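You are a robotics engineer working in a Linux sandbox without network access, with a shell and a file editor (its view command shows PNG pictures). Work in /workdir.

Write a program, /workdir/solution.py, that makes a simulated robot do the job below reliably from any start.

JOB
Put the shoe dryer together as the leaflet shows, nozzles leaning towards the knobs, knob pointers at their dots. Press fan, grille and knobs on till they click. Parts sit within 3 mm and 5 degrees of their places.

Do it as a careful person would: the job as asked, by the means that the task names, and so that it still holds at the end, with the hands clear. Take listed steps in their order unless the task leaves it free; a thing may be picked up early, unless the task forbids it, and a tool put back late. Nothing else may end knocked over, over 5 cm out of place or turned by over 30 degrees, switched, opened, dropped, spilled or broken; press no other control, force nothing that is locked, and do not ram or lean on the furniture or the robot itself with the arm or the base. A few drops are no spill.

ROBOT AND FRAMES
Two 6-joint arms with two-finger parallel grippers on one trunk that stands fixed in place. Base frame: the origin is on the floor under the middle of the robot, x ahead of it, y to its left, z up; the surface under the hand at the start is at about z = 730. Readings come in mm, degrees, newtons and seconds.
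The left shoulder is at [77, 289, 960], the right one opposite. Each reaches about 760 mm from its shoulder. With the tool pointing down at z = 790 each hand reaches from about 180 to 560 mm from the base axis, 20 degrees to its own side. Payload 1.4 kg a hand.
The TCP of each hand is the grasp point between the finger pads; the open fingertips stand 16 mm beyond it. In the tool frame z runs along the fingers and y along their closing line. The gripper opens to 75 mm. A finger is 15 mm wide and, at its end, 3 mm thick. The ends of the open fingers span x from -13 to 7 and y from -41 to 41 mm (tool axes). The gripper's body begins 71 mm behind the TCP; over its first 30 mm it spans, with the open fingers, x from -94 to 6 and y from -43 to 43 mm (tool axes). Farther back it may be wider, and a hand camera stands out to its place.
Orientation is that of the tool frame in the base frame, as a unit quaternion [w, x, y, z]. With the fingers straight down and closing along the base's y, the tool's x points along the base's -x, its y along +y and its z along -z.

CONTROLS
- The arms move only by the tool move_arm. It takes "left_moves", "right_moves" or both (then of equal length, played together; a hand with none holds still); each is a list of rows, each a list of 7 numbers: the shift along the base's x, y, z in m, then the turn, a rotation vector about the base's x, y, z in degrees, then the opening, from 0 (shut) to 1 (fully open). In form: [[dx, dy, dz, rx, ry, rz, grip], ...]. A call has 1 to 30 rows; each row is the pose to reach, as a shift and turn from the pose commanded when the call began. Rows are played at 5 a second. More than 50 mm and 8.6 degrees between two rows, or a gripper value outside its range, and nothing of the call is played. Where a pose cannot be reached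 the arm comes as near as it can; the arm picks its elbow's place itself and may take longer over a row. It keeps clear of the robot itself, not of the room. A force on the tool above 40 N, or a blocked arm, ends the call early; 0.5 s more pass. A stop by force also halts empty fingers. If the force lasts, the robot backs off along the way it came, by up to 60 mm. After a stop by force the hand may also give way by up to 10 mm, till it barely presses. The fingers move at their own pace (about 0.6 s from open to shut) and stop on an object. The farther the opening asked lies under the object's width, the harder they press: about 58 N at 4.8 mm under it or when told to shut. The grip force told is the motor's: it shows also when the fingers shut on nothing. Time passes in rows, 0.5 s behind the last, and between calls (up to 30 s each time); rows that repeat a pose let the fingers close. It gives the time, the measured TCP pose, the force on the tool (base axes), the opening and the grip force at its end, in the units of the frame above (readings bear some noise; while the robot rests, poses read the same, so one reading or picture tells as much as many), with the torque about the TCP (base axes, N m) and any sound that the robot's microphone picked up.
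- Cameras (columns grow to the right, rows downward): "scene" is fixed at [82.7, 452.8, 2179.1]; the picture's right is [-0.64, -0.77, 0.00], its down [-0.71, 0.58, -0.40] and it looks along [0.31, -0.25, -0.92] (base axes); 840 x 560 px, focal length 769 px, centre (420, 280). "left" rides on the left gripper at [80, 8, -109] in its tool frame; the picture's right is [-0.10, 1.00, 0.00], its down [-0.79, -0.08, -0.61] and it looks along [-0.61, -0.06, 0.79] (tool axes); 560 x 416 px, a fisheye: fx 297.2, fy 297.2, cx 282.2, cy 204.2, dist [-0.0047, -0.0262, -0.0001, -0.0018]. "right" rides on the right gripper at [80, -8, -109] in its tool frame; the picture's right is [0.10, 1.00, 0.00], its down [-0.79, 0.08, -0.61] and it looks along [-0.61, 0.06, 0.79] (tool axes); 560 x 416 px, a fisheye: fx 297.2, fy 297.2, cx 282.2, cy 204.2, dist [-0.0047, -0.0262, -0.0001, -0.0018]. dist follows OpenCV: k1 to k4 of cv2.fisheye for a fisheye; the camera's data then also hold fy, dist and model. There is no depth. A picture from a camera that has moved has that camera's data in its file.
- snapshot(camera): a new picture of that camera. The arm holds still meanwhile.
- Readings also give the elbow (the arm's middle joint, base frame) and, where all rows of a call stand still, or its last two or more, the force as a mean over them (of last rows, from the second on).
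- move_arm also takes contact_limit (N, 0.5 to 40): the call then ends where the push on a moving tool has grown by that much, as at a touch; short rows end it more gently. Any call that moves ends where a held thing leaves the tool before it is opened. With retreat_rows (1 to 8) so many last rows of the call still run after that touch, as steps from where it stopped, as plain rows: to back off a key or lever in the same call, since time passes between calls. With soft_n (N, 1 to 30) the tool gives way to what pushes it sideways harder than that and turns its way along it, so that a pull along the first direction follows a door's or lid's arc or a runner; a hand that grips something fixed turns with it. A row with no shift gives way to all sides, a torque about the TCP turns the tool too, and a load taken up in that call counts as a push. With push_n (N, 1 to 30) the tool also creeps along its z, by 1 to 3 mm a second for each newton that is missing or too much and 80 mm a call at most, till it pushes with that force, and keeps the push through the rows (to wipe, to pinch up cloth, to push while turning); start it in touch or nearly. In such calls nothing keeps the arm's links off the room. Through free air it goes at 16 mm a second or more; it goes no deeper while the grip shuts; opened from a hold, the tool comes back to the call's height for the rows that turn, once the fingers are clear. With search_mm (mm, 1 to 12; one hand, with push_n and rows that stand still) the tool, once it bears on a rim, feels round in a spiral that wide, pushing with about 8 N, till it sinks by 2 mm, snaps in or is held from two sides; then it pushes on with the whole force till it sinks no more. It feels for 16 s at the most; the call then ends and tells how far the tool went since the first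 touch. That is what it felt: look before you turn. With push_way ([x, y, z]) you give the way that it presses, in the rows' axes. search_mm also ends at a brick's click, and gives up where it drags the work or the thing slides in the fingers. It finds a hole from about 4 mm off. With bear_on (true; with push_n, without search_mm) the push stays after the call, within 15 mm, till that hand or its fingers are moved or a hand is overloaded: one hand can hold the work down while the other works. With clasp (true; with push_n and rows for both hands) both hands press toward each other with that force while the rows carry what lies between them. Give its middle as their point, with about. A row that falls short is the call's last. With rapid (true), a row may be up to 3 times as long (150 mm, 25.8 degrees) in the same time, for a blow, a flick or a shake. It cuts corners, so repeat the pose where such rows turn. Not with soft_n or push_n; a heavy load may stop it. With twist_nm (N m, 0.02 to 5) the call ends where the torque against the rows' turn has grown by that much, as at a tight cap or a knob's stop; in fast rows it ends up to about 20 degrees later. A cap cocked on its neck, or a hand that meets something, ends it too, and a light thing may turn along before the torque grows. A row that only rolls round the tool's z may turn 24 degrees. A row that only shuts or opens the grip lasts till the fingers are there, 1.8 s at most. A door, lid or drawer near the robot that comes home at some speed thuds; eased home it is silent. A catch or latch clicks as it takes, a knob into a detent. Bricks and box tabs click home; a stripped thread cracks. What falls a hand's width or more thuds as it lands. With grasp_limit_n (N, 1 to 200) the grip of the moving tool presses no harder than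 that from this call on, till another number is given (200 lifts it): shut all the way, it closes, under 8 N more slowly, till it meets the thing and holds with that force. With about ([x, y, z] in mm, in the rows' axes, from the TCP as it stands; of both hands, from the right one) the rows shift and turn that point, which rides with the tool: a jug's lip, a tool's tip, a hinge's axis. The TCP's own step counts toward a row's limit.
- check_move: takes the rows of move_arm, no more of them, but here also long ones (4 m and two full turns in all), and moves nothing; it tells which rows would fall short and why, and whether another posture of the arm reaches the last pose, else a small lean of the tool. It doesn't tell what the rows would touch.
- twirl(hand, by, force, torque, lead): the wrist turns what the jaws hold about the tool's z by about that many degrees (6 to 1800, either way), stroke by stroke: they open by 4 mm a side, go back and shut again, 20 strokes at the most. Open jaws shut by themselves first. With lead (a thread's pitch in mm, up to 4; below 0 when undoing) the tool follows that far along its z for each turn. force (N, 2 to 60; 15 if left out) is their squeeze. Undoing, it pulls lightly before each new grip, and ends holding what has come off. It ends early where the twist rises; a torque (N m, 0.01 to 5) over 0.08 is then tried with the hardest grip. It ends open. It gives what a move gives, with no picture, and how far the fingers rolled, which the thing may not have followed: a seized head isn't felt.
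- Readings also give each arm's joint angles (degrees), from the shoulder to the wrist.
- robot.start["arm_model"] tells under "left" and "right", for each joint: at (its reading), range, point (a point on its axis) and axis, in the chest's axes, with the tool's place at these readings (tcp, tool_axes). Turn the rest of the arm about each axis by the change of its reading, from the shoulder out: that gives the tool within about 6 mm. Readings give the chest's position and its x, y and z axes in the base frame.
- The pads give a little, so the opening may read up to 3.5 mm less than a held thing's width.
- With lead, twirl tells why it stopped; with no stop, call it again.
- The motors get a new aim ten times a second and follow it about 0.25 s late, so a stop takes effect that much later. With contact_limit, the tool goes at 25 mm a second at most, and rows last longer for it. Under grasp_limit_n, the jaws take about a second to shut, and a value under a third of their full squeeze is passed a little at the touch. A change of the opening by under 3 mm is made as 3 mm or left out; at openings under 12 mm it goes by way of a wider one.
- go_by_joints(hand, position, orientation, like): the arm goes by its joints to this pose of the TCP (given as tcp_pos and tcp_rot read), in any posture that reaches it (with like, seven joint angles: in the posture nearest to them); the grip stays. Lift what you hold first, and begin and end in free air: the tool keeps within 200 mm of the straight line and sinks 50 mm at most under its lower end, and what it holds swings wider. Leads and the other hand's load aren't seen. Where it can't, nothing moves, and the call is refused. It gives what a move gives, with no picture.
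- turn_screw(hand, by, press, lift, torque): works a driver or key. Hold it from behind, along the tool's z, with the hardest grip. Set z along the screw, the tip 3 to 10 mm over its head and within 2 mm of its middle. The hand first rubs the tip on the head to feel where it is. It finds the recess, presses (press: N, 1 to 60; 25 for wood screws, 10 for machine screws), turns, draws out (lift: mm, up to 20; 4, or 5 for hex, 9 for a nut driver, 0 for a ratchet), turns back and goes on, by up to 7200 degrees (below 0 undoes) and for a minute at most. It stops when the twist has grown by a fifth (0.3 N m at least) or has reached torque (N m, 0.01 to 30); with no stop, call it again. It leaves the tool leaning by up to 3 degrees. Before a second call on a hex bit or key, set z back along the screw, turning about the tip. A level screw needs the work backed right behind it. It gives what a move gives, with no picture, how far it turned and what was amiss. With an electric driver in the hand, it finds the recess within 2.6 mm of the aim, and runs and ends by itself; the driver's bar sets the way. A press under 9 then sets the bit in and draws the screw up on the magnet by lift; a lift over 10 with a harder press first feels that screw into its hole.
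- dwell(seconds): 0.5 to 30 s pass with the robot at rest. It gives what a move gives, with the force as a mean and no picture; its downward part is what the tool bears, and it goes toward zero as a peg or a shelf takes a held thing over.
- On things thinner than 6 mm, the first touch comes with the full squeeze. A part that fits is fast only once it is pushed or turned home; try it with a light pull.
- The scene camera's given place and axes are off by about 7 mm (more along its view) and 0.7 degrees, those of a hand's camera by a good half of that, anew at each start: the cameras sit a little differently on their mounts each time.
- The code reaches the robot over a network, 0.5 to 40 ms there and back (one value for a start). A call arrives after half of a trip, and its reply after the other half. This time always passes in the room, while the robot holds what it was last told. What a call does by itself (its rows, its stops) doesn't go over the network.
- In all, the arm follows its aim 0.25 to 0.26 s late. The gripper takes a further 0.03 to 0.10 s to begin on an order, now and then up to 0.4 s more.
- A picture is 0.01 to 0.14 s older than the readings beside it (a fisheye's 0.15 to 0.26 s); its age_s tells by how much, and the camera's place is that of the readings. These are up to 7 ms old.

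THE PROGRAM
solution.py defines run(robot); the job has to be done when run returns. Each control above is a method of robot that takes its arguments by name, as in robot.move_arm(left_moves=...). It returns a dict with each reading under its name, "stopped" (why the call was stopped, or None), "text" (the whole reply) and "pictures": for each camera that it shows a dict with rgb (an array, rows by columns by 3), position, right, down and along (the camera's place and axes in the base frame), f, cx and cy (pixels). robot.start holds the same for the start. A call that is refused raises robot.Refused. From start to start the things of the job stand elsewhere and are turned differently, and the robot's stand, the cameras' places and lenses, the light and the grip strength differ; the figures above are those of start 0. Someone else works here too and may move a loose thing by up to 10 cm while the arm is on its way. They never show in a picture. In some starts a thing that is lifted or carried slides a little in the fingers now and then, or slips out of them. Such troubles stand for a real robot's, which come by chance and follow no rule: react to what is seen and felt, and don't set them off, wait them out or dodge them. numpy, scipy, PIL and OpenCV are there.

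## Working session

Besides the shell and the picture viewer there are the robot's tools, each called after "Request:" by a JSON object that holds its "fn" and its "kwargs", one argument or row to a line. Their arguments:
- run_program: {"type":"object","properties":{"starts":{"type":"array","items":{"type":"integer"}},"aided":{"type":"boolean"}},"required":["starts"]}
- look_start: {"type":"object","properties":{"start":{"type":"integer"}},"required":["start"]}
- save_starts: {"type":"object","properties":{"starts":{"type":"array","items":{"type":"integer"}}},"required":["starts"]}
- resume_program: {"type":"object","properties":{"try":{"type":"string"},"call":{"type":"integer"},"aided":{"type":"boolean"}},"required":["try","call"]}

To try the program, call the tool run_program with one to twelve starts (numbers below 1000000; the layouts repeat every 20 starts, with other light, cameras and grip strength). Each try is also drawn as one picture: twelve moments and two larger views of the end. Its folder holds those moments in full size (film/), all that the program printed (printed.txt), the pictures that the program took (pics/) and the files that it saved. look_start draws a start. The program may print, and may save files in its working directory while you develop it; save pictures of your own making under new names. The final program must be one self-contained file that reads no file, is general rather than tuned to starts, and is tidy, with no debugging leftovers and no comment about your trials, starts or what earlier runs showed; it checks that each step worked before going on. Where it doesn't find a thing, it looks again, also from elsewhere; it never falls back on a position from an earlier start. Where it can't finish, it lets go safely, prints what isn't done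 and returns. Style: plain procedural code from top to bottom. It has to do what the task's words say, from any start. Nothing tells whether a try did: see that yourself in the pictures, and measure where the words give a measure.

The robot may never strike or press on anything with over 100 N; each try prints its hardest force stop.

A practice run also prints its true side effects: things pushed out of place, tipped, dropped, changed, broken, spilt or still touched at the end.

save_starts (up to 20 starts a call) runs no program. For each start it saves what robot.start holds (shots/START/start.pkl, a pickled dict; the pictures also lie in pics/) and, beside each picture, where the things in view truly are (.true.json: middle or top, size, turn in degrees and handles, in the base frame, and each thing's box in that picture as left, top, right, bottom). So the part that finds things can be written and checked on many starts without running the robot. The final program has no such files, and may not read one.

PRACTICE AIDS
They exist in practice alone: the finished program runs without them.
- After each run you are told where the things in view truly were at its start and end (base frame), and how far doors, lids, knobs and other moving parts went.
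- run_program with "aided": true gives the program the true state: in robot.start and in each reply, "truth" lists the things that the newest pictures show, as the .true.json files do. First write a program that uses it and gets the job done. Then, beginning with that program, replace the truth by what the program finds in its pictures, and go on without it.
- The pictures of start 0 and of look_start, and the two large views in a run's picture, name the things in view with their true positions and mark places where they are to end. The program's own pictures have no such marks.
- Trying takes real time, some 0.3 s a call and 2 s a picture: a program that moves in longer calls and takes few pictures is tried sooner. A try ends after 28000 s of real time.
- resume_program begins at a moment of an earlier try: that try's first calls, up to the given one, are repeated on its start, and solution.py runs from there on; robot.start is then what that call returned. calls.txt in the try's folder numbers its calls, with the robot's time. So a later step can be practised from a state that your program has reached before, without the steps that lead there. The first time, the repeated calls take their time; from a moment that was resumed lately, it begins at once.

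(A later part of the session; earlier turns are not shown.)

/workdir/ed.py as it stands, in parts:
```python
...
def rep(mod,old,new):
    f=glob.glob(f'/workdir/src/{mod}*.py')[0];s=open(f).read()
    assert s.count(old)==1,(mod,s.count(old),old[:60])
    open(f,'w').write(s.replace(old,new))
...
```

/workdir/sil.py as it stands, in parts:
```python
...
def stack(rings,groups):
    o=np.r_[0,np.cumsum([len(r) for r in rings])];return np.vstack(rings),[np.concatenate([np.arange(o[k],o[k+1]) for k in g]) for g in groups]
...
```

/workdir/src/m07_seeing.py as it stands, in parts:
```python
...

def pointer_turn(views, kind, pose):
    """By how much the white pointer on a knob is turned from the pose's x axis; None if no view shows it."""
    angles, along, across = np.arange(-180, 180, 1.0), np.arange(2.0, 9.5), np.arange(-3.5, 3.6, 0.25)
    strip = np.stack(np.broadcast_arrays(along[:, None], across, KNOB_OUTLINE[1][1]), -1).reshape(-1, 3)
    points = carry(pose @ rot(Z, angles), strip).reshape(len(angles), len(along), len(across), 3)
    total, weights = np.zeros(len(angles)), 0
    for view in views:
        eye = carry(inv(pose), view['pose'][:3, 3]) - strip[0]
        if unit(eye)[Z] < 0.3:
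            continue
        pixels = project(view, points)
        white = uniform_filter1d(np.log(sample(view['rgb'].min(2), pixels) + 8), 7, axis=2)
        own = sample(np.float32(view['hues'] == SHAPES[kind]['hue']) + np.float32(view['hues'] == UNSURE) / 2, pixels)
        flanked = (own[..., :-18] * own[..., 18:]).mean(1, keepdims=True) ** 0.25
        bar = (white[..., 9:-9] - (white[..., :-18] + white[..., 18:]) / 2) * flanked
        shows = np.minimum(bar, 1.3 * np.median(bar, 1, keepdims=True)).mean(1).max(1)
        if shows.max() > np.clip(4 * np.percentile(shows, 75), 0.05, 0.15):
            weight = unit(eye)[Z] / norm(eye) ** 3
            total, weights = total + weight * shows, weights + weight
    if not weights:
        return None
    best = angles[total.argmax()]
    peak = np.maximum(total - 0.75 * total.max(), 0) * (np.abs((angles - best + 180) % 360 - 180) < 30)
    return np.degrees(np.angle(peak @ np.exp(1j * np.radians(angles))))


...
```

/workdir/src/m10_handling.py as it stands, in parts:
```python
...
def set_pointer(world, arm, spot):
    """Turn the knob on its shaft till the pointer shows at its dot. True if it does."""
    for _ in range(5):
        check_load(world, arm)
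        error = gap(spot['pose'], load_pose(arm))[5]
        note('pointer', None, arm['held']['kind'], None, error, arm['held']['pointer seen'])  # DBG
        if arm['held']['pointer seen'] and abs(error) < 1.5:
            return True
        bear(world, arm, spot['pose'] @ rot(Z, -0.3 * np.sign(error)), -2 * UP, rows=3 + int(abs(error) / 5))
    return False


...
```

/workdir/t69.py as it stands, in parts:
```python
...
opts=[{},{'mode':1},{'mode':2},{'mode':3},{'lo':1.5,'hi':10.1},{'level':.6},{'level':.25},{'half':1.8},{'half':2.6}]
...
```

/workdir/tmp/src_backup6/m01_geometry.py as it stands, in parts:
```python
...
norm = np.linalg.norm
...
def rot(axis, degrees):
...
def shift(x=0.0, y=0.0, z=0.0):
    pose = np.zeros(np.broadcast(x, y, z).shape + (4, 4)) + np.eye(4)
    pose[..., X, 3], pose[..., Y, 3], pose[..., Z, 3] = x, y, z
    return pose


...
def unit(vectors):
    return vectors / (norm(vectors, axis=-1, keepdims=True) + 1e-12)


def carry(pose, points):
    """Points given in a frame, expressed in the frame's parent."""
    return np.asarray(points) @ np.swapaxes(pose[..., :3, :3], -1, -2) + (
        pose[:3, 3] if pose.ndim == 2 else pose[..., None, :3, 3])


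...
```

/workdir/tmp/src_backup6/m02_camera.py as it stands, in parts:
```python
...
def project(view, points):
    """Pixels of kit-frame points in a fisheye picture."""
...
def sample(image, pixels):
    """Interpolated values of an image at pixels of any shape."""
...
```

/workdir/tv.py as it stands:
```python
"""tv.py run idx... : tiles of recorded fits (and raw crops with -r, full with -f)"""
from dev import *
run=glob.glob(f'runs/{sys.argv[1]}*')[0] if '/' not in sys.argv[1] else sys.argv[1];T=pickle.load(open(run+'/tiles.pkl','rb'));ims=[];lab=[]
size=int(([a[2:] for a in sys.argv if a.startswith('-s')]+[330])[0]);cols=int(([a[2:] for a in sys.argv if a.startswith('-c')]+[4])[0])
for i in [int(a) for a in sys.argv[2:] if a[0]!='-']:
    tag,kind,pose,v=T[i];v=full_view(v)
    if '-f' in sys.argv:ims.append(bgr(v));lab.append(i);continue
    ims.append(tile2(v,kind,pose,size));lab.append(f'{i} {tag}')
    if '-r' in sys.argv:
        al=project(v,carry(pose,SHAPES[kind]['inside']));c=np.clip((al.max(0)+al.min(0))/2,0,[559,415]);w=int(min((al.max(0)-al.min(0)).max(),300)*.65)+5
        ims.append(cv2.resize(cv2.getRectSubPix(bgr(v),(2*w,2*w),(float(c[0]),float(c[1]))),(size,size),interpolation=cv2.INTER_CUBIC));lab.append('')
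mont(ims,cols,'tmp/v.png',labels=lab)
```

View /workdir/tmp/v.png

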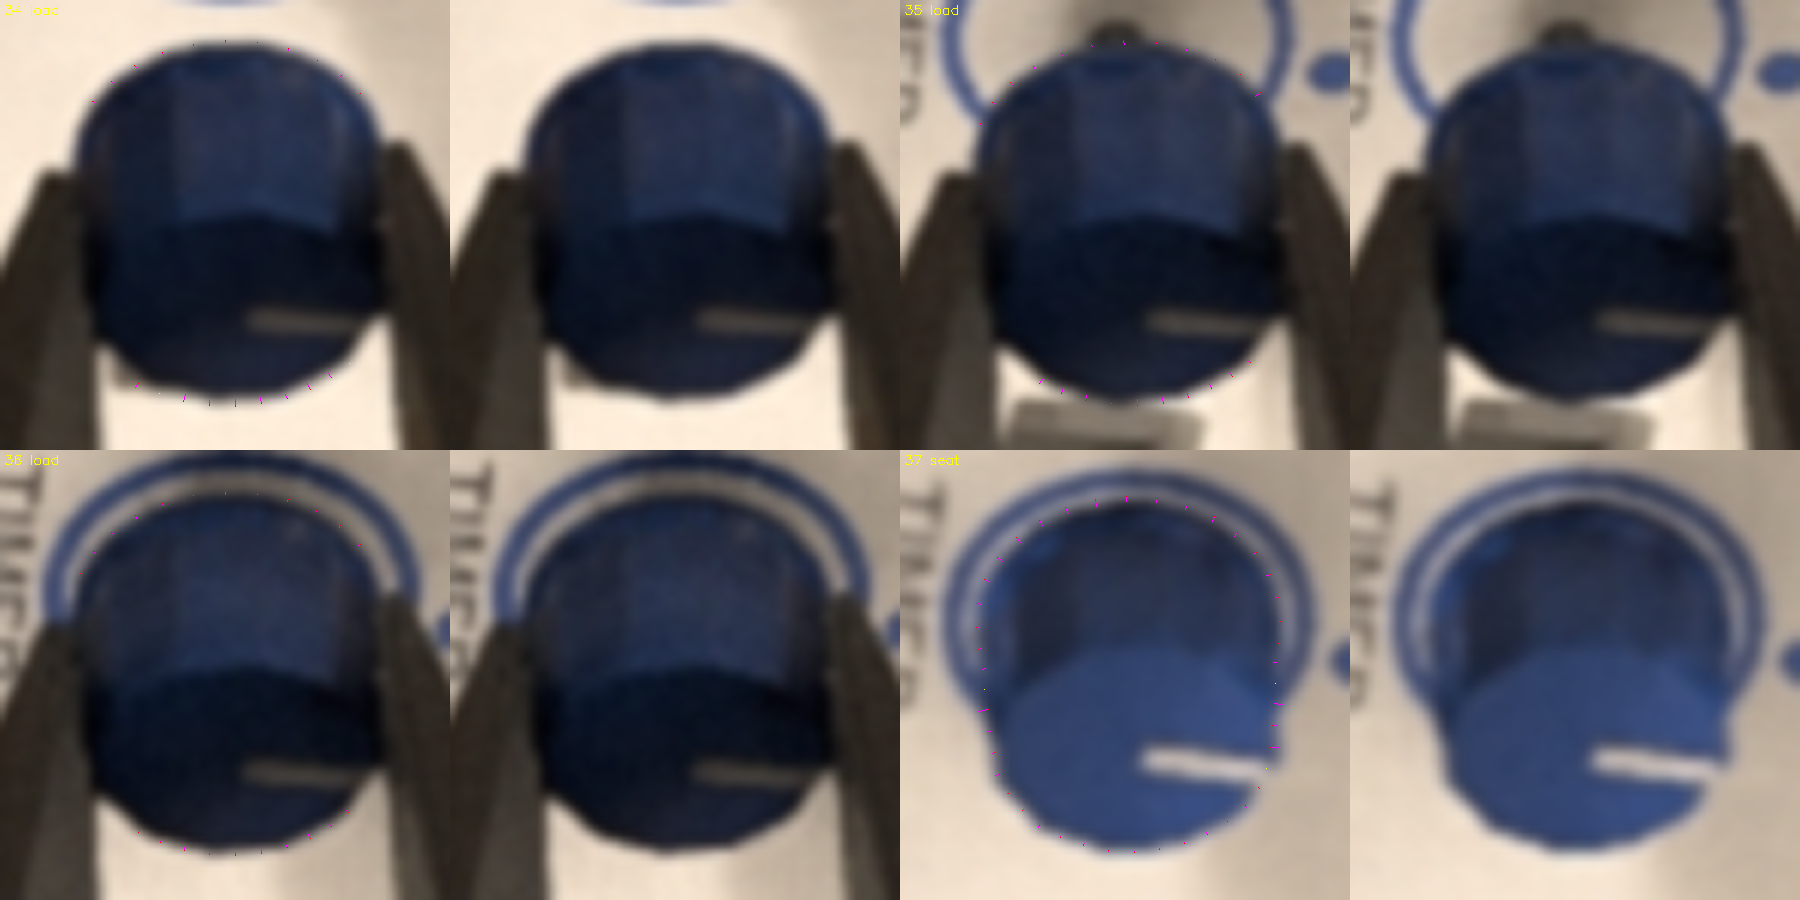

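```bash
cd /workdir; cat >> t69.py <<'E'
print()
for k in range(len(opts)):
  for tag in('load',):
    E=np.array([[r[4]]+r[5] for r in R if r[2]==tag]);print(opts[k],[(wt,round(np.sqrt(np.mean((wt*E[:,0]+(1-wt)*E[:,k+1])**2)),2),round(np.abs(wt*E[:,0]+(1-wt)*E[:,k+1]).max(),1)) for wt in(0,.15,.25,.35,.5)])
E
python3 t69.py | tail -9 | sed 's/np.float64//g'
```

```text
{} [(0, (1.16), (3.5)), (0.15, (1.11), (3.1)), (0.25, (1.11), (3.1)), (0.35, (1.13), (3.0)), (0.5, (1.23), (3.0))]
{'mode': 1} [(0, (1.22), (3.8)), (0.15, (1.16), (3.6)), (0.25, (1.16), (3.5)), (0.35, (1.18), (3.4)), (0.5, (1.26), (3.2))]
{'mode': 2} [(0, (1.18), (3.8)), (0.15, (1.12), (3.1)), (0.25, (1.11), (2.9)), (0.35, (1.14), (2.9)), (0.5, (1.23), (3.0))]
{'mode': 3} [(0, (1.18), (3.9)), (0.15, (1.13), (3.6)), (0.25, (1.14), (3.4)), (0.35, (1.17), (3.2)), (0.5, (1.26), (3.1))]
{'lo': 1.5, 'hi': 10.1} [(0, (1.16), (3.5)), (0.15, (1.11), (3.1)), (0.25, (1.12), (3.0)), (0.35, (1.15), (2.9)), (0.5, (1.25), (3.1))]
{'level': 0.6} [(0, (1.31), (4.4)), (0.15, (1.22), (3.7)), (0.25, (1.2), (3.6)), (0.35, (1.2), (3.5)), (0.5, (1.27), (3.3))]
{'level': 0.25} [(0, (1.09), (3.3)), (0.15, (1.06), (2.8)), (0.25, (1.07), (2.8)), (0.35, (1.11), (2.8)), (0.5, (1.22), (2.9))]
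{'half': 1.8} [(0, (1.36), (4.2)), (0.15, (1.27), (4.0)), (0.25, (1.24), (3.9)), (0.35, (1.24), (3.7)), (0.5, (1.3), (3.5))]
{'half': 2.6} [(0, (1.08), (3.3)), (0.15, (1.04), (2.9)), (0.25, (1.06), (2.8)), (0.35, (1.1), (2.8)), (0.5, (1.21), (3.0))]
```

```bash
cd /workdir; cat > tmp/e66.py <<'E'
from ed import *
rep('m07','''def pointer_turn(views, kind, pose):''','''def pointer_slant(view, pose):
    """The small angle from the pose's x axis to the pointer that lies along it, by a line through the pointer's middle."""
    along, across, angle = np.arange(2, 9.6, 0.25), np.arange(-2.6, 2.65, 0.1), 0
    strip = np.stack(np.broadcast_arrays(along[:, None], across, KNOB_OUTLINE[1][1]), -1)
    for _ in range(3):
        white = sample(view['rgb'].min(2), project(view, carry(pose, strip)))
        white -= np.linspace(white[:, :3].mean(1), white[:, -3:].mean(1), len(across)).T
        bar = np.maximum(white - white.max(1, keepdims=True) / 4, 1e-9)
        middles = bar @ across / bar.sum(1)
        slope = np.median(middles[16:] - middles[:-16]) / (along[16] - along[0])
        turn = np.degrees(np.arctan(slope))
        pose, angle = pose @ shift(y=np.median(middles - slope * along)) @ rot(Z, turn), angle + turn
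    return angle


def pointer_turn(views, kind, pose):''')
rep('m07',"total, weights = np.zeros(len(angles)), 0\n","total, weighed = np.zeros(len(angles)), []\n")
rep('m07',"""            weight = unit(eye)[Z] / norm(eye) ** 3
            total, weights = total + weight * shows, weights + weight
    if not weights:
        return None
""","""            weighed.append((unit(eye)[Z] / norm(eye) ** 3, view))
            total += weighed[-1][0] * shows
    if not weighed:
        return None
""")
rep('m07',"""    return np.degrees(np.angle(peak @ np.exp(1j * np.radians(angles))))
""","""    turn = np.degrees(np.angle(peak @ np.exp(1j * np.radians(angles))))
    slant = pointer_slant(max(weighed, key=lambda pair: pair[0])[1], pose @ rot(Z, turn))
    return turn + 0.85 * slant * (abs(slant) < 8)
""")
rep('m10',"abs(error) < 1.5:","abs(error) < 1.2:")
E
PYTHONPATH=. python3 tmp/e66.py; python3 t69.py | grep -A2 -E "^(load|seat|check) " | cut -c1-60; sed -n '/^def carry/,/^def /p;/^def project/,/^def /p' src/m01_geometry.py src/m02_camera.py
```

```text
load 93 rms [1.09 1.17 1.23 1.14 1.18 1.16 1.32 1.09 1.36 1.
  max [2.96 3.53 3.77 3.47 3.87 3.5  4.51 3.25 4.25 3.36] 
  mean [-0.1  -0.14 -0.13 -0.12 -0.13 -0.14 -0.14 -0.14 -0.2
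seat 48 rms [0.9  0.94 0.93 0.85 0.84 0.85 0.97 0.92 1.01 0.
  max [2.03 2.99 2.82 2.01 2.03 2.14 3.32 2.87 3.1  2.3 ] 
  mean [-0.04  0.01 -0.02 -0.04 -0.07 -0.05  0.03 -0.02  0.0
check 23 rms [0.8  0.72 0.72 0.71 0.7  0.71 0.77 0.7  0.8  0
  max [1.9  1.82 1.66 1.75 1.67 1.77 2.1  1.73 2.43 1.75] 
  mean [-0.08 -0.12 -0.14 -0.14 -0.15 -0.15 -0.13 -0.11 -0.1
def carry(pose, points):
    """Points given in a frame, expressed in the frame's parent."""
    return np.asarray(points) @ np.swapaxes(pose[..., :3, :3], -1, -2) + (
        pose[:3, 3] if pose.ndim == 2 else pose[..., None, :3, 3])


def nudge(pose, step):
def project(view, points):
    """Pixels of kit-frame points in a fisheye picture."""
    local = (points - view['pose'][:3, 3]) @ view['pose'][:3, :3]
    off_axis = np.hypot(local[..., X], local[..., Y]) + 1e-9
    angle = np.arctan2(off_axis, local[..., Z])
    k, square = view['dist'], np.minimum(angle, 1.3) ** 2
    scale = angle * (1 + square * (k[0] + square * (k[1] + square * (k[2] + square * k[3])))) / off_axis
    return view['centre'] + view['focal'] * local[..., :2] * scale[..., None]


def sample(image, pixels):
```

Request:
{"fn": "run_program", "kwargs": {
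  "starts": [57,58,59,60],
  "aided": true
}}

```text
start 57: the program ran to its end; ended at 3227 s after 2004 calls; force stops 0; side effects: none; picture: runs/029_start57/film.png
truly, at the start (base frame, mm): long duct middle [570.0, 505.0, 748.0], turned -98.0 degrees; dryer nozzle middle [525.0, -174.0, 786.0], turned -90.0 degrees; long duct middle [300.0, 330.0, 792.0], turned -1.0 degrees; dryer nozzle middle [504.0, -238.0, 784.0], turned 90.0 degrees; long duct middle [599.0, 207.0, 781.0], turned -130.0 degrees; dryer nozzle middle [379.0, -186.0, 784.0], turned 33.0 degrees; long duct middle [421.0, 526.0, 744.0], turned 171.0 degrees; dryer nozzle middle [437.0, -338.0, 785.0], turned -129.0 degrees; short duct middle [616.0, 78.0, 769.0], turned -144.0 degrees; charcoal cartridge middle [332.0, 473.0, 736.0], turned 91.0 degrees; short duct middle [315.0, 147.0, 780.0], turned 152.0 degrees; charcoal cartridge middle [613.0, 299.0, 752.0], turned -177.0 degrees; dust filter middle [299.0, -285.0, 748.0], turned 147.0 degrees; heat knob middle [256.0, 125.0, 750.0], turned -63.0 degrees; timer knob middle [282.0, -38.0, 750.0], turned -125.0 degrees; fan wheel middle [588.0, -52.0, 750.0], turned 59.0 degrees
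truly, at the end (base frame, mm): long duct middle [498.0, -57.0, 832.0], turned -90.0 degrees; dryer nozzle middle [288.0, -291.0, 760.0], turned -116.0 degrees; long duct middle [400.0, 139.0, 832.0], turned -90.0 degrees; dryer nozzle middle [430.0, 311.0, 786.0], turned -91.0 degrees; long duct middle [498.0, 139.0, 832.0], turned -90.0 degrees; dryer nozzle middle [399.0, -217.0, 752.0], turned 33.0 degrees; long duct middle [400.0, -57.0, 832.0], turned 90.0 degrees; dryer nozzle middle [437.0, -338.0, 784.0], turned -130.0 degrees; short duct middle [648.0, 318.0, 744.0], turned -108.0 degrees; charcoal cartridge middle [466.0, 100.0, 793.0], turned -90.0 degrees; short duct middle [497.0, -58.0, 905.0], turned 90.0 degrees; charcoal cartridge middle [466.0, -17.0, 793.0], turned 90.0 degrees; dust filter middle [470.0, 41.0, 796.0], turned -133.0 degrees; heat knob middle [392.0, 73.0, 808.0], turned -91.0 degrees; timer knob middle [392.0, 9.0, 808.0], turned -91.0 degrees; fan grille middle [470.0, 41.0, 808.0], turned -20.0 degrees
Not fitted: nozzle
2005 calls 2350 s

start 58: the program ran to its end; ended at 1721 s after 927 calls; force stops 0; side effects: none; picture: runs/029_start58/film.png
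truly, at the start (base frame, mm): long duct middle [542.0, 366.0, 781.0], turned 177.0 degrees; dryer nozzle middle [475.0, -294.0, 784.0], turned 6.0 degrees; long duct middle [478.0, 261.0, 794.0], turned -90.0 degrees; dryer nozzle middle [560.0, -391.0, 773.0], turned 74.0 degrees; long duct middle [515.0, 187.0, 792.0], turned -89.0 degrees; dryer nozzle middle [392.0, -287.0, 784.0], turned -88.0 degrees; long duct middle [364.0, 477.0, 748.0], turned 131.0 degrees; dryer nozzle middle [380.0, -349.0, 786.0], turned -90.0 degrees; short duct middle [577.0, 256.0, 744.0], turned 73.0 degrees; charcoal cartridge middle [338.0, 287.0, 763.0], turned -9.0 degrees; short duct middle [352.0, 206.0, 780.0], turned -176.0 degrees; charcoal cartridge middle [293.0, 271.0, 763.0], turned -90.0 degrees; dust filter middle [262.0, -306.0, 748.0], turned -16.0 degrees; heat knob middle [236.0, 61.0, 750.0], turned 58.0 degrees; timer knob middle [277.0, -12.0, 750.0], turned -3.0 degrees; fan wheel middle [260.0, -189.0, 753.0], turned 37.0 degrees
truly, at the end (base frame, mm): long duct middle [350.0, -107.0, 832.0], turned -89.0 degrees; dryer nozzle middle [336.0, 88.0, 909.0], turned -89.0 degrees; long duct middle [350.0, 89.0, 832.0], turned -89.0 degrees; dryer nozzle middle [337.0, -107.0, 909.0], turned -88.0 degrees; long duct middle [448.0, 89.0, 832.0], turned -90.0 degrees; dryer nozzle middle [434.0, -107.0, 969.0], turned -90.0 degrees; long duct middle [448.0, -107.0, 832.0], turned 90.0 degrees; dryer nozzle middle [435.0, 90.0, 969.0], turned -90.0 degrees; short duct middle [447.0, -107.0, 905.0], turned 90.0 degrees; charcoal cartridge middle [415.0, 49.0, 793.0], turned -90.0 degrees; short duct middle [448.0, 89.0, 905.0], turned -90.0 degrees; charcoal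 cartridge middle [416.0, -67.0, 793.0], turned -91.0 degrees; dust filter middle [419.0, -9.0, 796.0], turned 58.0 degrees; heat knob middle [342.0, 23.0, 808.0], turned -89.0 degrees; timer knob middle [342.0, -41.0, 808.0], turned -89.0 degrees; fan grille middle [420.0, -9.0, 808.0], turned -176.0 degrees
The shoe dryer is put together.
928 calls 1290 s

start 59: the program ran to its end; ended at 1578 s after 907 calls; force stops 0; side effects: none; picture: runs/029_start59/film.png
truly, at the start (base frame, mm): long duct middle [645.0, 302.0, 781.0], turned -62.0 degrees; dryer nozzle middle [543.0, -258.0, 784.0], turned 157.0 degrees; long duct middle [578.0, 261.0, 794.0], turned -90.0 degrees; dryer nozzle middle [662.0, -356.0, 773.0], turned 148.0 degrees; long duct middle [670.0, 61.0, 763.0], turned 165.0 degrees; dryer nozzle middle [410.0, -236.0, 784.0], turned -149.0 degrees; long duct middle [550.0, 460.0, 744.0], turned -14.0 degrees; dryer nozzle middle [517.0, -354.0, 786.0], turned -95.0 degrees; short duct middle [493.0, 261.0, 782.0], turned -90.0 degrees; charcoal cartridge middle [327.0, 414.0, 736.0], turned -124.0 degrees; short duct middle [648.0, 200.0, 769.0], turned 145.0 degrees; charcoal cartridge middle [439.0, 210.0, 763.0], turned -126.0 degrees; dust filter middle [351.0, -383.0, 748.0], turned -63.0 degrees; heat knob middle [338.0, 86.0, 750.0], turned -111.0 degrees; timer knob middle [385.0, -28.0, 750.0], turned -155.0 degrees; fan wheel middle [305.0, -139.0, 753.0], turned 147.0 degrees
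truly, at the end (base frame, mm): long duct middle [548.0, 89.0, 832.0], turned -90.0 degrees; dryer nozzle middle [436.0, 90.0, 909.0], turned -91.0 degrees; long duct middle [450.0, 89.0, 832.0], turned -90.0 degrees; dryer nozzle middle [535.0, 90.0, 969.0], turned -92.0 degrees; long duct middle [450.0, -107.0, 832.0], turned 90.0 degrees; dryer nozzle middle [535.0, -108.0, 969.0], turned -90.0 degrees; long duct middle [548.0, -107.0, 832.0], turned -90.0 degrees; dryer nozzle middle [436.0, -108.0, 909.0], turned -90.0 degrees; short duct middle [548.0, 89.0, 905.0], turned -92.0 degrees; charcoal cartridge middle [516.0, -67.0, 793.0], turned 90.0 degrees; short duct middle [548.0, -107.0, 905.0], turned 90.0 degrees; charcoal cartridge middle [516.0, 49.0, 793.0], turned 90.0 degrees; dust filter middle [521.0, -9.0, 796.0], turned -78.0 degrees; heat knob middle [442.0, 23.0, 808.0], turned -90.0 degrees; timer knob middle [442.0, -41.0, 808.0], turned -90.0 degrees; fan grille middle [520.0, -9.0, 808.0], turned 97.0 degrees
The shoe dryer is put together.
908 calls 1118 s

start 60: the program ran to its end; ended at 3396 s after 1959 calls; force stops 0; side effects: none; picture: runs/029_start60/film.png
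truly, at the start (base frame, mm): long duct middle [598.0, 379.0, 792.0], turned 178.0 degrees; dryer nozzle middle [701.0, -235.0, 749.0], turned -166.0 degrees; long duct middle [715.0, 108.0, 749.0], turned -178.0 degrees; dryer nozzle middle [533.0, -355.0, 784.0], turned -2.0 degrees; long duct middle [703.0, 57.0, 744.0], turned 63.0 degrees; dryer nozzle middle [451.0, -279.0, 784.0], turned -47.0 degrees; long duct middle [455.0, 334.0, 792.0], turned 98.0 degrees; dryer nozzle middle [466.0, -380.0, 784.0], turned 73.0 degrees; short duct middle [407.0, 231.0, 780.0], turned -44.0 degrees; charcoal cartridge middle [528.0, 337.0, 763.0], turned 179.0 degrees; short duct middle [311.0, 204.0, 780.0], turned -8.0 degrees; charcoal cartridge middle [633.0, 200.0, 752.0], turned -9.0 degrees; dust filter middle [353.0, -364.0, 748.0], turned 118.0 degrees; heat knob middle [340.0, 93.0, 750.0], turned -178.0 degrees; timer knob middle [332.0, -90.0, 750.0], turned 112.0 degrees; fan wheel middle [338.0, -236.0, 753.0], turned 60.0 degrees
truly, at the end (base frame, mm): long duct middle [450.0, 89.0, 832.0], turned 90.0 degrees; dryer nozzle middle [480.0, 186.0, 786.0], turned -91.0 degrees; long duct middle [548.0, -107.0, 832.0], turned -89.0 degrees; dryer nozzle middle [533.0, -355.0, 784.0], turned -2.0 degrees; long duct middle [450.0, -107.0, 832.0], turned 91.0 degrees; dryer nozzle middle [451.0, -279.0, 784.0], turned -47.0 degrees; long duct middle [548.0, 89.0, 832.0], turned 90.0 degrees; dryer nozzle middle [700.0, 5.0, 749.0], turned -172.0 degrees; short duct middle [641.0, 108.0, 748.0], turned 84.0 degrees; charcoal cartridge middle [516.0, 50.0, 793.0], turned 90.0 degrees; short duct middle [547.0, -107.0, 905.0], turned -89.0 degrees; charcoal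 cartridge middle [516.0, -67.0, 793.0], turned -90.0 degrees; dust filter middle [519.0, -9.0, 796.0], turned -159.0 degrees; heat knob middle [442.0, 23.0, 808.0], turned -90.0 degrees; timer knob middle [442.0, -41.0, 808.0], turned -91.0 degrees; fan grille middle [520.0, -9.0, 808.0], turned 36.0 degrees
Not fitted: nozzle
1960 calls 2226 s
```

```bash
cd /workdir; python3 sm.py 029_start57
```

```text
== runs/029_start57
ca l @292 [165,257,-48] z1.0 sk0 sl25: load#28(q0.62,e4) s4
lo> l @406 [123,463,-52] z-0.0 sk0 sl120: load#47(q0.52,e3)
sh l @596 [168,37,-28] z1.0 sk0 sl40: load#78(q0.73,e3) s4
no> r @653 [49,-279,-11] z1.0 sk0 sl1: closer#91(q0.09,e17) closer#92(q-0.02,e19,t93/87) found
no l @704 [-107,-319,-39] z0.1 sk21 sl61: shut22/20,4N load#94(q0.12,e9) load#95(q0.22,e10,t3/9) load#96(q0.25,e11,t3/9) s5 correct load#97(q0.30,e7,t1/8) load#98(q0.32,e5,t1/8) s17 load#99(q0.32,e7,t1/9) load#100(q0.32,e6) s18 load#101(q0.34,e4) load#102(q0.37,e6) s19 load#103(q0.34,e5) load#104(q0.40,e4) s20 NOTPUT load#105(q0.41,e5,t14/8) load#106(q0.36,e3,t1/7) load#107(q0.38,e5,t1/7) s11 load#108(q0.37,e6) load#109(q0.43,e7,t1/8) s17 load#110(q0.37,e7,t1/9) load#111(q0.40,e7,t0/10) s17 load#112(q0.45,e7,t1/10) load#113(q0.45,e7,t1/10) s19 load#114(q0.39,e6,t1/10) load#115(q0.45,e6,t0/9) s20 NOTPUT load#116(q0.44,e7) load#117(q0.44,e8,t0/9) load#118(q0.37,e8,t1/9) s11 correct load#119(q0.42,e10,t0/8) load#120(q0.40,e9,t0/8) s17 load#121(q0.39,e9,t1/8) load#122(q0.41,e9,t1/9) s18 load#123(q0.40,e8,t1/7) load#124(q0.41,e9,t0/8) s19 load#125(q0.39,e8,t2/9) load#126(q0.39,e8,t1/9) s20 NOTPUT load#127(q0.38,e9,t2/10) load#128(q0.39,e9,t1/8) load#129(q0.41,e9,t0/8) s11 load#130(q0.39,e8,t0/9) load#131(q0.39,e9,t0/9) s17 load#132(q0.38,e9,t0/9) load#133(q0.38,e8,t1/9) s18 load#134(q0.37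,e9,t1/7) load#135(q0.40,e9,t0/8) s19 load#136(q0.38,e7,t1/8) load#137(q0.35,e8,t2/8) s20 NOTPUT load#138(q0.40,e8,t1/9) load#139(q0.38,e8,t1/7) load#140(q0.40,e8,t1/8) closer#141(q0.02,e13,t10/0) closer#142(q0.12,e10) found
no r @1401 [81,-216,-9] z1.0 sk0 sl65: shut22/20,1N load#145(q0.68,e3) load#146(q0.67,e4) s2 load#147(q0.63,e3) load#148(q0.66,e4) s1 load#149(q0.72,e5) load#150(q0.73,e3) s1 load#151(q0.73,e4) load#152(q0.72,e4) s1 load#153(q0.72,e4) load#154(q0.71,e3) s11 NOTPUT load#155(q0.69,e4) load#156(q0.72,e4) load#157(q0.73,e3) load#158(q0.74,e4) load#160(q0.76,e4) load#161(q0.75,e3) load#162(q0.76,e4) load#163(q0.76,e3) load#164(q0.76,e4) load#165(q0.74,e4) NOTPUT load#166(q0.73,e3) load#167(q0.74,e3) load#169(q0.76,e4) load#170(q0.75,e3) load#171(q0.76,e4) load#173(q0.75,e4) load#175(q0.77,e4) NOTPUT load#177(q0.75,e3) load#178(q0.69,e3) load#179(q0.72,e4)
no l @1691 [-122,203,-11] z1.0 sk0 sl26: check#181(q-0.13,e47,t1/70) closer#182(q-0.06,e45,t3/70) closer#183(q-0.17,e46,t4/70) found
no> l @1730 [-158,223,-40] z0.3 sk0 sl70: load#187(q0.38,e3)
no l @1805 [-14,270,-9] z1.0 sk0 sl29: s1 s1 load#202(q0.59,e3) load#205(q0.57,e4) s1 s1 NOTPUT load#208(q0.62,e3) load#209(q0.57,e3) load#210(q0.61,e4) s1 load#211(q0.57,e3) load#212(q0.59,e3) load#214(q0.60,e4) s1 load#215(q0.59,e3) load#216(q0.53,e4) load#217(q0.58,e3) load#218(q0.60,e4) s1 NOTPUT load#219(q0.59,e3) s1
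plain: fa du gr ca> ca he ti lo lo lo lo> lo sh no>
```

```bash
cd /workdir; python3 sm.py 029_start60
```

```text
== runs/029_start60
SLIDE long duct left [203.0 66.3 -56.5] [6.8 -18.8 0.0] [0.6 -0.4 -0.7] 110 closer#1(q-0.13,e22) closer#2(q-0.04,e18) found
SLIDE long duct left [214.8 118.4 -50.0] [-34.6 20.0 0.0] [0.7 0.0 -0.7] 143 closer#4(q0.26) closer#5(q0.52)
lo> l @162 [205,70,-54] z-0.0 sk28 sl135: load#7(q0.63,e9,t103/92) slip#7 load#8(q0.77,e11,t89/76) load#9(q0.72,e10,t90/77)
ca l @319 [29,346,-37] z1.0 sk0 sl25: check#28(q0.00)
ca l @339 [29,345,-37] z1.0 sk0 sl25: check#30(q0.00) load#31(q0.17) s2
he l @403 [-159,102,-50] z1.0 sk0 sl10: NO NOTPUT NO NOTPUT NO NOTPUT NO NOTPUT
lo> l @591 [174,134,-50] z-0.0 sk0 sl130: check#74(q0.25) closer#75(q0.62,e3)
lo r @649 [-165,-28,-41] z-0.0 sk0 sl55: load#83(q0.46,e4) s4
lo r @711 [-133,-154,-43] z-0.0 sk0 sl70: s5 correct s9
no> r @866 [207,-231,-49] z0.0 sk0 sl130: load#116(q0.39,e5)
no r @897 [-158,-236,-38] z0.1 sk0 sl72: load#122(q0.81,e3) load#123(q0.82,e4) s2 load#124(q0.80,e3) s17 load#126(q0.79,e4) load#127(q0.76,e3) s13 load#128(q0.55,e5) load#130(q0.77,e4) NOTPUT load#132(q0.79,e5) load#133(q0.80,e4) load#134(q0.80,e4) load#135(q0.80,e4) load#136(q0.79,e4) load#137(q0.75,e4) load#138(q0.74,e4) load#139(q0.73,e5) load#140(q0.73,e4) load#141(q0.71,e5) load#142(q0.75,e3) NOTPUT load#143(q0.76,e5) load#144(q0.77,e5) load#145(q0.79,e4,t0/4) load#146(q0.78,e3) load#147(q0.78,e4,t0/4) load#148(q0.76,e4) load#149(q0.78,e3,t0/4) load#150(q0.77,e5) load#151(q0.78,e4,t0/4) load#152(q0.78,e5) load#153(q0.79,e4,t0/4) NOTPUT load#154(q0.78,e4,t0/4) load#155(q0.76,e4) load#156(q0.77,e3)
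no l @1190 [-104,195,-39] z0.1 sk0 sl70: load#162(q0.54,e4) seat#170(q-0.03,e289,t0/87) seat#171(q-0.23,e289,t0/87) seat#172(q-0.26,e288,t2/87) closer#173(q-0.25,e285,t1/87) closer#174(q-0.25,e286,t126/87) found
no> l @1366 [-142,-223,-38] z0.1 sk0 sl55: load#177(q0.52,e3) slip#177 s2
no l @1400 [-15,344,-9] z1.0 sk0 sl39: NOTPUT NOTPUT load#207(q0.70,e3) load#213(q0.73,e3) NOTPUT s2
no l @1653 [-14,194,-9] z1.0 sk0 sl55: load#221(q0.47,e4) load#222(q0.46,e4) load#223(q0.45,e4) load#224(q0.46,e4) load#225(q0.42,e4) load#226(q0.48,e5) load#227(q0.45,e4) load#228(q0.45,e5) load#229(q0.47,e4) load#230(q0.45,e4) NOTPUT load#231(q0.44,e5) load#232(q0.47,e5) load#233(q0.46,e4) load#234(q0.48,e4) load#235(q0.45,e5) load#236(q0.50,e4) load#237(q0.48,e4) load#238(q0.44,e4) load#239(q0.46,e4) load#240(q0.43,e4) load#241(q0.45,e3) NOTPUT load#242(q0.48,e4) load#243(q0.51,e3) load#244(q0.52,e3) s1
no r @1842 [-14,195,-9] z1.0 sk0 sl66: load#250(q0.64,e4) load#251(q0.73,e3) load#254(q0.65,e4) load#255(q0.72,e3) load#256(q0.64,e4) load#258(q0.64,e4) NOTPUT load#259(q0.64,e4) s1
plain: fa du gr ca he ti lo lo> lo sh sh no>
```

```bash
cd /workdir; grep -n "^MOVE\|^early\|^NOT PUT\|^LOST\|^found\|^base\|^BASE" runs/029_start57/notes.txt | cut -c1-170 | tail -42
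```

```text
150:MOVE long duct left [149.7 166.1 -18.6] 1.00 to [49.0 98.0 -18.0] 1.00 skew 0.00 slant 30.00 1 440 471.59
163:MOVE long duct right [-162.9 -285.0 -40.6] -0.00 to [49.0 -98.0 -18.0] 1.00 skew 0.00 slant 50.00 1 468 505.36
174:MOVE long duct left [-148.7 288.5 -8.2] 1.00 to [-49.0 98.0 -18.0] 1.00 skew 0.00 slant 5.00 1 498 547.89
189:MOVE long duct left [-27.5 484.3 -55.2] 0.01 to [-171.0 -218.9 -44.1] 0.00 skew 0.00 slant 120.00 2 532 595.63
199:MOVE long duct right [-162.3 -270.8 -42.2] 0.01 to [-49.0 -98.0 -18.0] 1.00 skew 0.00 slant 50.00 1 569 646.09
212:MOVE short duct left [167.7 37.3 -28.4] 1.00 to [49.0 98.0 67.0] 1.00 skew 0.00 slant 40.00 1 596 682.04
227:MOVE short duct right [-133.7 106.2 -17.6] 1.00 to [49.0 -98.0 67.0] 1.00 skew 0.00 slant 30.00 1 625 717.17
238:MOVE nozzle right [48.9 -278.9 -10.8] 1.00 to [-79.2 -353.1 -50.4] 0.82 skew 0.00 slant 1.00 2 653 779.36
247:found nozzle [-107.2 -319.2 -38.6] 0.06 0.87
249:MOVE nozzle left [-107.2 -319.2 -38.6] 0.06 to [49.0 98.0 127.0] 1.00 skew 20.52 slant 61.47 1 704 849.77
354:NOT PUT nozzle 
461:NOT PUT nozzle 
570:NOT PUT nozzle 
678:NOT PUT nozzle 
685:found nozzle [-122.4 203.3 -11.4] 1.00 0.85
686:base left [-0.1 0.2 -0.0 0.0 0.0 0.0] 32 1
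687:base left [0.0 -0.1 -0.0 0.0 0.0 0.1] 26 1
688:base left [0.7 0.4 0.0 -0.0 0.0 -0.1] 27 1
689:base right [0.1 0.4 -0.0 0.0 -0.0 -0.0] 19 101
691:MOVE nozzle right [81.3 -215.5 -8.7] 1.00 to [49.0 98.0 127.0] 1.00 skew 0.00 slant 64.77 1 1401 1692.50
732:NOT PUT nozzle 
750:NOT PUT nozzle 
768:NOT PUT nozzle 
774:base left [0.5 -1.5 0.0 -0.0 0.0 -0.2] 15 101
775:base left [0.6 -0.3 0.0 -0.0 -0.0 -0.2] 33 1
776:base right [-0.2 0.1 -0.0 -0.0 0.0 0.1] 23 101
777:base right [0.4 0.3 -0.0 -0.0 -0.0 -0.0] 28 101
779:MOVE nozzle left [-122.4 203.3 -11.4] 1.00 to [49.0 98.0 127.0] 1.00 skew 0.00 slant 26.00 1 1691 1999.21
783:found nozzle [-158.3 223.4 -40.1] 0.35 1.01
784:base left [-0.1 -0.4 0.0 -0.0 0.0 -0.0] 34 1
785:base left [0.2 -0.7 0.0 0.0 -0.0 -0.0] 26 9
786:base right [-0.2 0.1 -0.0 -0.0 0.0 -0.0] 30 1
787:base right [0.0 -0.2 -0.0 -0.0 -0.0 -0.2] 17 101
789:MOVE nozzle left [-158.3 223.4 -40.1] 0.35 to [-148.9 -133.1 -49.1] 0.36 skew 0.00 slant 70.00 3 1730 2051.71
799:MOVE nozzle left [-165.1 -89.1 -39.7] 0.33 to [-6.0 270.0 -56.0] 1.00 skew 0.00 slant 11.00 2 1769 2112.34
811:MOVE nozzle left [-13.6 269.7 -9.0] 1.00 to [49.0 98.0 127.0] 1.00 skew 0.00 slant 29.00 1 1805 2157.59
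835:NOT PUT nozzle 
856:NOT PUT nozzle 
865:base left [-0.1 -0.1 -0.0 -0.0 0.0 0.1] 22 101
866:base left [0.0 0.0 -0.0 0.0 0.0 -0.0] 34 1
867:base left [0.1 0.6 0.0 -0.0 0.0 0.0] 22 101
868:base right [0.3 0.5 -0.0 -0.0 -0.0 0.1] 24 101
```

View /workdir/runs/029_start57/film.png

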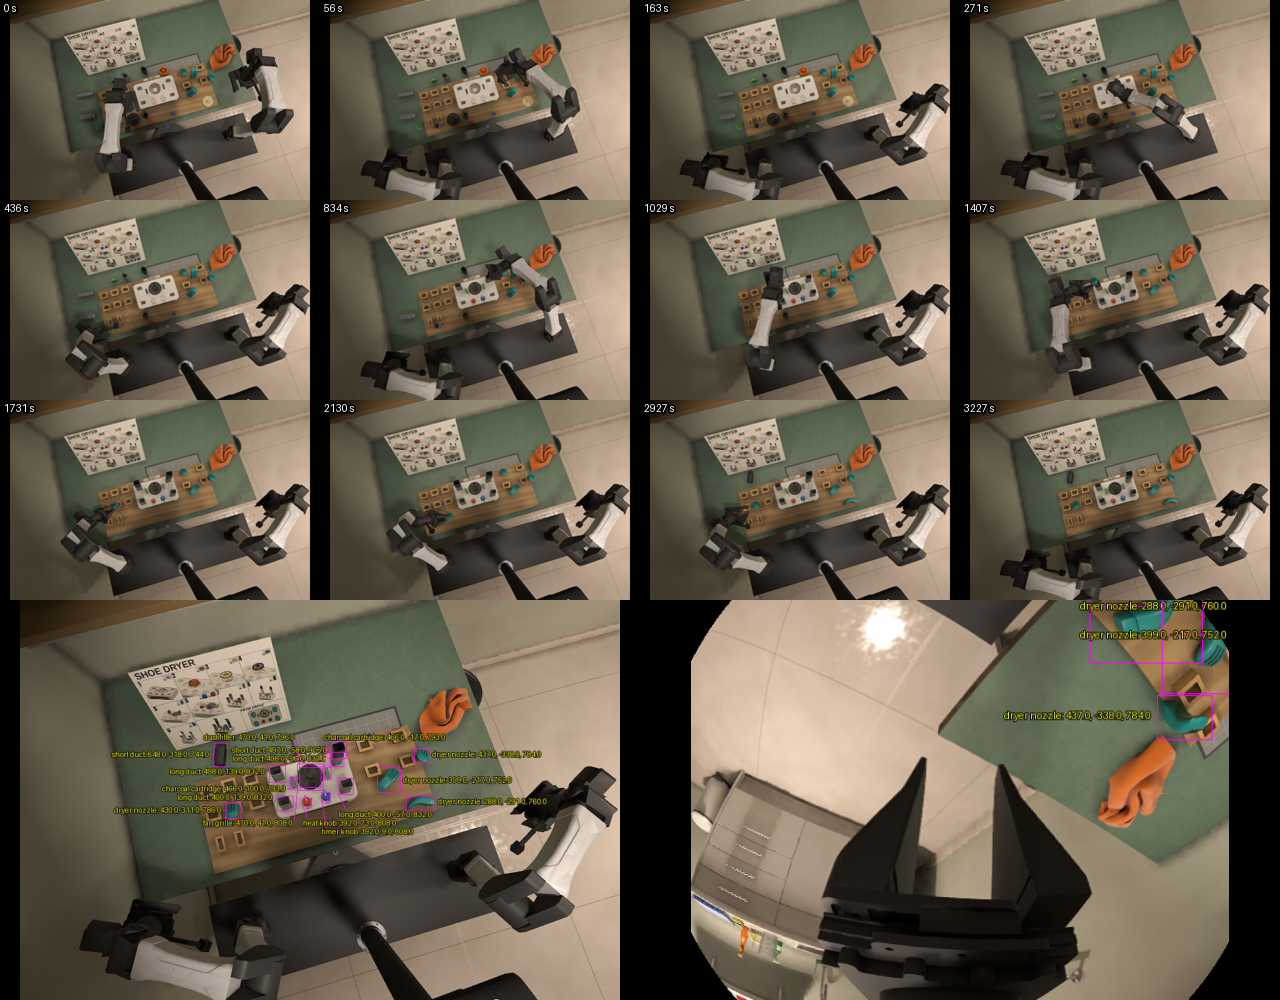

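```bash
cd /workdir; sed -n '238,275p;690,735p' runs/029_start57/notes.txt | cut -c1-190; python3 tv.py runs/029_start57 93 94 95 96 104 115 143 144 145 146 147 148 -r -s300 -c6
```

```text
MOVE nozzle right [48.9 -278.9 -10.8] 1.00 to [-79.2 -353.1 -50.4] 0.82 skew 0.00 slant 1.00 2 653 779.36
check nozzle [0.2 -0.1 0.4 -0.1 -0.5 0.0] 0.55 0.69 ERR[-0.1 -0.2 1.4] tilt 1/0 #87
shut nozzle 39.20 40.48 [0.3 0.5 0.2] [-0.8 0.0 1.1]
load nozzle [-0.2 -0.0 0.2 -0.0 -0.1 0.4] 0.43 0.54  True ERR[-0.1 -0.4 0.5] tilt 0/1 #88
route 7 2.68 2.51 67.91 68.53 [39.6 -281.2 31.6] [-111.4 -334.1 34.9]
load nozzle [-0.0 -0.1 -0.0 0.0 0.1 0.4] 0.56 0.66  True ERR[-0.1 0.7 0.2] tilt 35/34 #89
load nozzle [-0.2 -0.2 0.2 -0.0 0.1 0.2] 0.55 0.64  True ERR[0.9 0.0 -0.2] tilt 35/34 #90
closer nozzle [-5.0 -0.8 -0.7 -2.3 6.2 -17.2] 0.09 3 ERR[-12.8 11.0 2.3] tilt 86/87 #91
closer nozzle [-1.8 -1.9 3.9 0.2 -3.3 -4.5] -0.02 5 ERR[-18.1 4.5 3.9] tilt 93/87 #92
found nozzle [-107.2 -319.2 -38.6] 0.06 0.87
plan nozzle 3.76 [2.8 2.7 inf inf]
MOVE nozzle left [-107.2 -319.2 -38.6] 0.06 to [49.0 98.0 127.0] 1.00 skew 20.52 slant 61.47 1 704 849.77
check nozzle [0.1 -0.2 0.3 -0.5 0.2 -0.2] 0.29 0.32 ERR[1.1 0.4 0.7] tilt 87/87 #93
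shut nozzle 22.40 19.83 [2.8 0.9 0.2] [-1.6 3.2 0.5]
load nozzle [-0.6 -0.6 -0.2 0.2 0.3 0.2] 0.09 0.12  False ERR[6.8 5.2 -1.0] tilt 94/96 #94
route 9 16.02 10.61 283.76 239.97 [-114.4 -284.9 -12.3] [28.8 105.8 235.5]
load nozzle [-0.5 -3.6 2.0 2.0 1.1 2.3] 0.13 0.22  True ERR[-7.5 -5.4 2.7] tilt 3/9 #95
load nozzle [-0.3 -3.6 2.3 1.9 1.7 2.3] 0.15 0.25  True ERR[-7.4 -6.6 3.5] tilt 3/9 #96
landed nozzle [2.2 0.3 3.0 -0.1 -0.9 0.0] [0.0 1.3 4.2]
loaded nozzle [2.4 -0.5 3.7 -0.2 -0.9 -0.1]
  stroke 2 -3.85 [0.3 -5.9 -0.5 -0.5 -0.6] [-0.1 0.1 2.8] 1.20 [0.0 0.0]
  stroke 3 -3.38 [-0.1 4.2 0.1 -0.5 0.2] [0.9 -0.9 2.8] 1.02 [-0.0 0.2]
  stroke 4 -3.41 [6.8 -1.8 0.2 -0.5 0.1] [-1.2 0.9 3.4] 0.86 [-1.0 -0.1]
  stroke 5 -3.28 [-2.9 -0.9 0.3 -0.7 0.4] [-2.1 0.7 3.4] 0.69 [-1.6 0.3]
  stroke 6 -3.19 [6.0 2.4 0.8 -0.7 -0.5] [-1.4 -0.7 2.0] 0.53 [-2.1 0.1]
correct nozzle -3.33 -0.73
load nozzle [-1.1 0.9 0.1 -0.5 1.2 -0.3] 0.22 0.30  True ERR[-4.8 -4.9 -1.2] tilt 1/8 #97
load nozzle [-1.4 -0.7 -0.9 0.3 -1.0 0.3] 0.23 0.32  True ERR[-3.2 -4.2 -1.0] tilt 1/8 #98
landed nozzle [0.5 2.8 -1.2 0.3 0.1 0.2] [1.3 -0.1 4.6]
loaded nozzle [0.3 0.3 -0.7 0.1 0.1 -0.2]
  stroke 2 1.29 [2.1 -1.8 0.2 -0.0 -0.1] [2.1 0.2 2.1] 1.20 [0.0 0.0]
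  stroke 3 0.68 [-7.3 1.2 0.2 0.5 -0.4] [1.2 -0.8 3.8] 0.99 [0.8 0.1]
  stroke 4 1.87 [5.3 2.5 1.1 -0.4 0.2] [-0.8 -0.1 1.3] 0.69 [1.1 -0.5]
  stroke 5 1.31 [-2.9 -2.0 0.1 -0.1 0.3] [1.7 0.4 3.7] 0.53 [0.7 -0.5]
  stroke 6 1.61 [2.9 4.8 0.6 0.0 -0.6] [0.0 -0.3 3.3] 0.40 [0.7 -0.9]
  stroke 7 1.79 [-1.4 -2.2 0.4 -0.0 1.6] [-1.5 -1.2 2.0] 0.32 [0.5 -1.3]
  stroke 8 1.38 [-0.3 6.0 0.8 0.1 -1.6] [-1.2 -0.5 1.8] 0.25 [0.8 -1.9]
  stroke 9 1.76 [4.9 -1.8 0.3 0.1 2.8] [0.2 0.4 4.2] 0.14 [0.1 -2.5]
plan nozzle 2.73 [2.6 2.7 inf 2.2]
MOVE nozzle right [81.3 -215.5 -8.7] 1.00 to [49.0 98.0 127.0] 1.00 skew 0.00 slant 64.77 1 1401 1692.50
check nozzle [1.5 0.3 -0.0 1.1 -0.9 -1.1] 0.44 0.61 ERR[-0.1 -0.4 0.7] tilt 1/0 #143
shut nozzle 22.40 19.61 [0.5 0.6 -0.0] [-0.9 -0.5 0.8]
load nozzle [-3.2 1.6 -1.7 -2.0 0.7 3.7] 0.58 0.70  False ERR[0.5 -2.1 1.2] tilt 4/5 #144
route 6 10.14 9.86 252.42 252.42 [65.4 -222.6 41.7] [26.1 91.0 233.8]
load nozzle [-0.6 0.2 0.7 -0.8 -1.9 -0.6] 0.53 0.68  True ERR[-1.9 -2.5 1.3] tilt 1/1 #145
load nozzle [0.1 -0.3 -0.5 0.3 0.2 0.0] 0.52 0.67  True ERR[-1.9 -2.4 1.9] tilt 0/2 #146
landed nozzle [-0.6 1.9 0.8 0.3 -0.2 0.1] [1.2 -0.1 4.6]
loaded nozzle [1.6 2.1 1.8 0.4 -0.4 -0.1]
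  stroke 2 -1.71 [3.7 -4.6 -0.3 -0.7 -0.4] [1.3 1.6 3.8] 1.20 [0.0 0.0]
  stroke 3 13.47 [-11.7 3.2 -1.4 2.3 1.0] [2.5 2.2 2.7] 0.82 [1.2 0.2]
load nozzle [1.4 -2.2 0.8 3.0 1.9 -0.3] 0.49 0.63  True ERR[-1.2 -1.4 2.4] tilt 2/4 #147
load nozzle [0.0 -0.6 -1.4 1.6 1.3 1.3] 0.52 0.66  True ERR[-1.3 -2.6 3.3] tilt 1/2 #148
landed nozzle [1.1 -1.4 2.0 -0.1 -0.1 0.2] [0.5 0.1 4.0]
loaded nozzle [1.4 -0.2 3.4 0.1 -0.3 0.3]
  stroke 2 -3.60 [7.7 -7.0 -0.5 -0.8 -0.6] [0.6 0.6 3.8] 1.20 [0.0 0.0]
load nozzle [-0.2 -0.0 1.0 0.5 -0.5 0.2] 0.57 0.72  True ERR[-0.6 -3.2 3.4] tilt 1/3 #149
load nozzle [0.0 -0.1 0.2 0.1 -0.1 -0.1] 0.58 0.73  True ERR[-1.7 -2.1 1.8] tilt 0/2 #150
landed nozzle [0.5 0.9 1.8 0.4 -0.2 0.1] [2.6 1.7 5.0]
loaded nozzle [0.3 1.6 2.6 0.5 -0.3 0.2]
  stroke 2 2.53 [7.3 -12.1 -1.1 0.2 -1.1] [-0.7 -0.9 2.4] 1.20 [0.0 0.0]
load nozzle [-0.1 -0.3 0.8 0.5 -0.6 -0.2] 0.57 0.73  True ERR[-0.4 -3.3 3.0] tilt 1/4 #151
load nozzle [0.3 0.1 -0.5 -0.2 0.3 -0.1] 0.56 0.72  True ERR[-1.4 -1.9 2.7] tilt 0/3 #152
landed nozzle [3.3 3.4 2.1 0.9 -0.8 0.2] [1.4 1.6 5.0]
loaded nozzle [3.3 3.8 2.7 0.9 -0.8 0.2]
  stroke 2 -3.36 [10.4 -5.8 -0.3 -1.1 -0.7] [1.8 1.9 3.5] 1.20 [0.0 0.0]
load nozzle [0.0 -0.3 0.3 0.2 -0.2 -0.3] 0.57 0.72  True ERR[-0.8 -2.9 3.1] tilt 1/3 #153
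load nozzle [0.2 -0.1 -0.3 -0.0 0.2 -0.1] 0.56 0.71  True ERR[-1.4 -2.1 1.8] tilt 0/2 #154
landed nozzle [0.6 1.3 2.0 0.4 -0.2 0.2] [1.2 0.9 5.1]
loaded nozzle [1.4 2.2 2.8 0.6 -0.3 0.1]
  stroke 2 -2.90 [7.4 -4.6 -0.4 -0.7 -0.6] [-1.4 -0.3 2.6] 1.20 [0.0 0.0]
  stroke 3 -3.32 [-8.5 1.9 0.5 0.5 0.7] [-0.2 -1.6 3.5] 0.75 [0.2 0.4]
  stroke 4 -2.09 [3.2 -0.8 -0.2 -0.2 0.1] [-1.0 -1.3 3.3] 0.57 [1.0 0.2]
  stroke 5 -2.08 [-2.3 -1.0 -0.0 -0.1 0.7] [0.8 1.1 5.2] 0.63 [0.8 0.5]
  stroke 6 -3.20 [0.0 3.3 -0.2 0.1 -0.7] [2.1 1.3 5.0] 0.66 [1.2 0.2]
  stroke 7 -2.73 [2.0 -4.7 -0.1 -0.3 1.3] [0.2 1.5 3.8] 0.57 [0.8 0.4]
  stroke 8 -2.45 [-2.1 1.9 -0.3 0.2 -2.1] [0.1 -1.0 4.0] 0.51 [0.9 0.8]
  stroke 9 -2.14 [3.2 -3.8 -0.7 0.1 2.1] [-0.7 -0.8 1.5] 0.46 [0.7 1.1]
  stroke 10 -2.83 [-3.3 1.2 0.0 -0.4 -2.8] [4.6 3.1 4.0] 0.44 [0.7 1.5]
  stroke 11 -1.84 [7.2 -2.0 -0.3 0.0 3.0] [-1.7 -1.5 3.0] 0.34 [0.1 1.6]
  stroke 12 10.20 [-9.6 -7.1 -1.2 2.0 -4.0] [2.4 0.8 2.9] 0.00 [0.5 3.0]
NOT PUT nozzle 
load nozzle [0.2 -0.8 0.8 0.8 -0.2 -0.6] 0.53 0.69  True ERR[-1.0 -2.9 2.8] tilt 4/3 #155
route 2 1.08 1.08 234.39 234.39 [25.4 92.1 234.4] [26.6 92.1 234.2]
load nozzle [-0.4 -0.1 0.7 0.1 -0.6 -0.2] 0.57 0.72  True ERR[-1.0 -2.8 2.2] tilt 1/1 #156
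```

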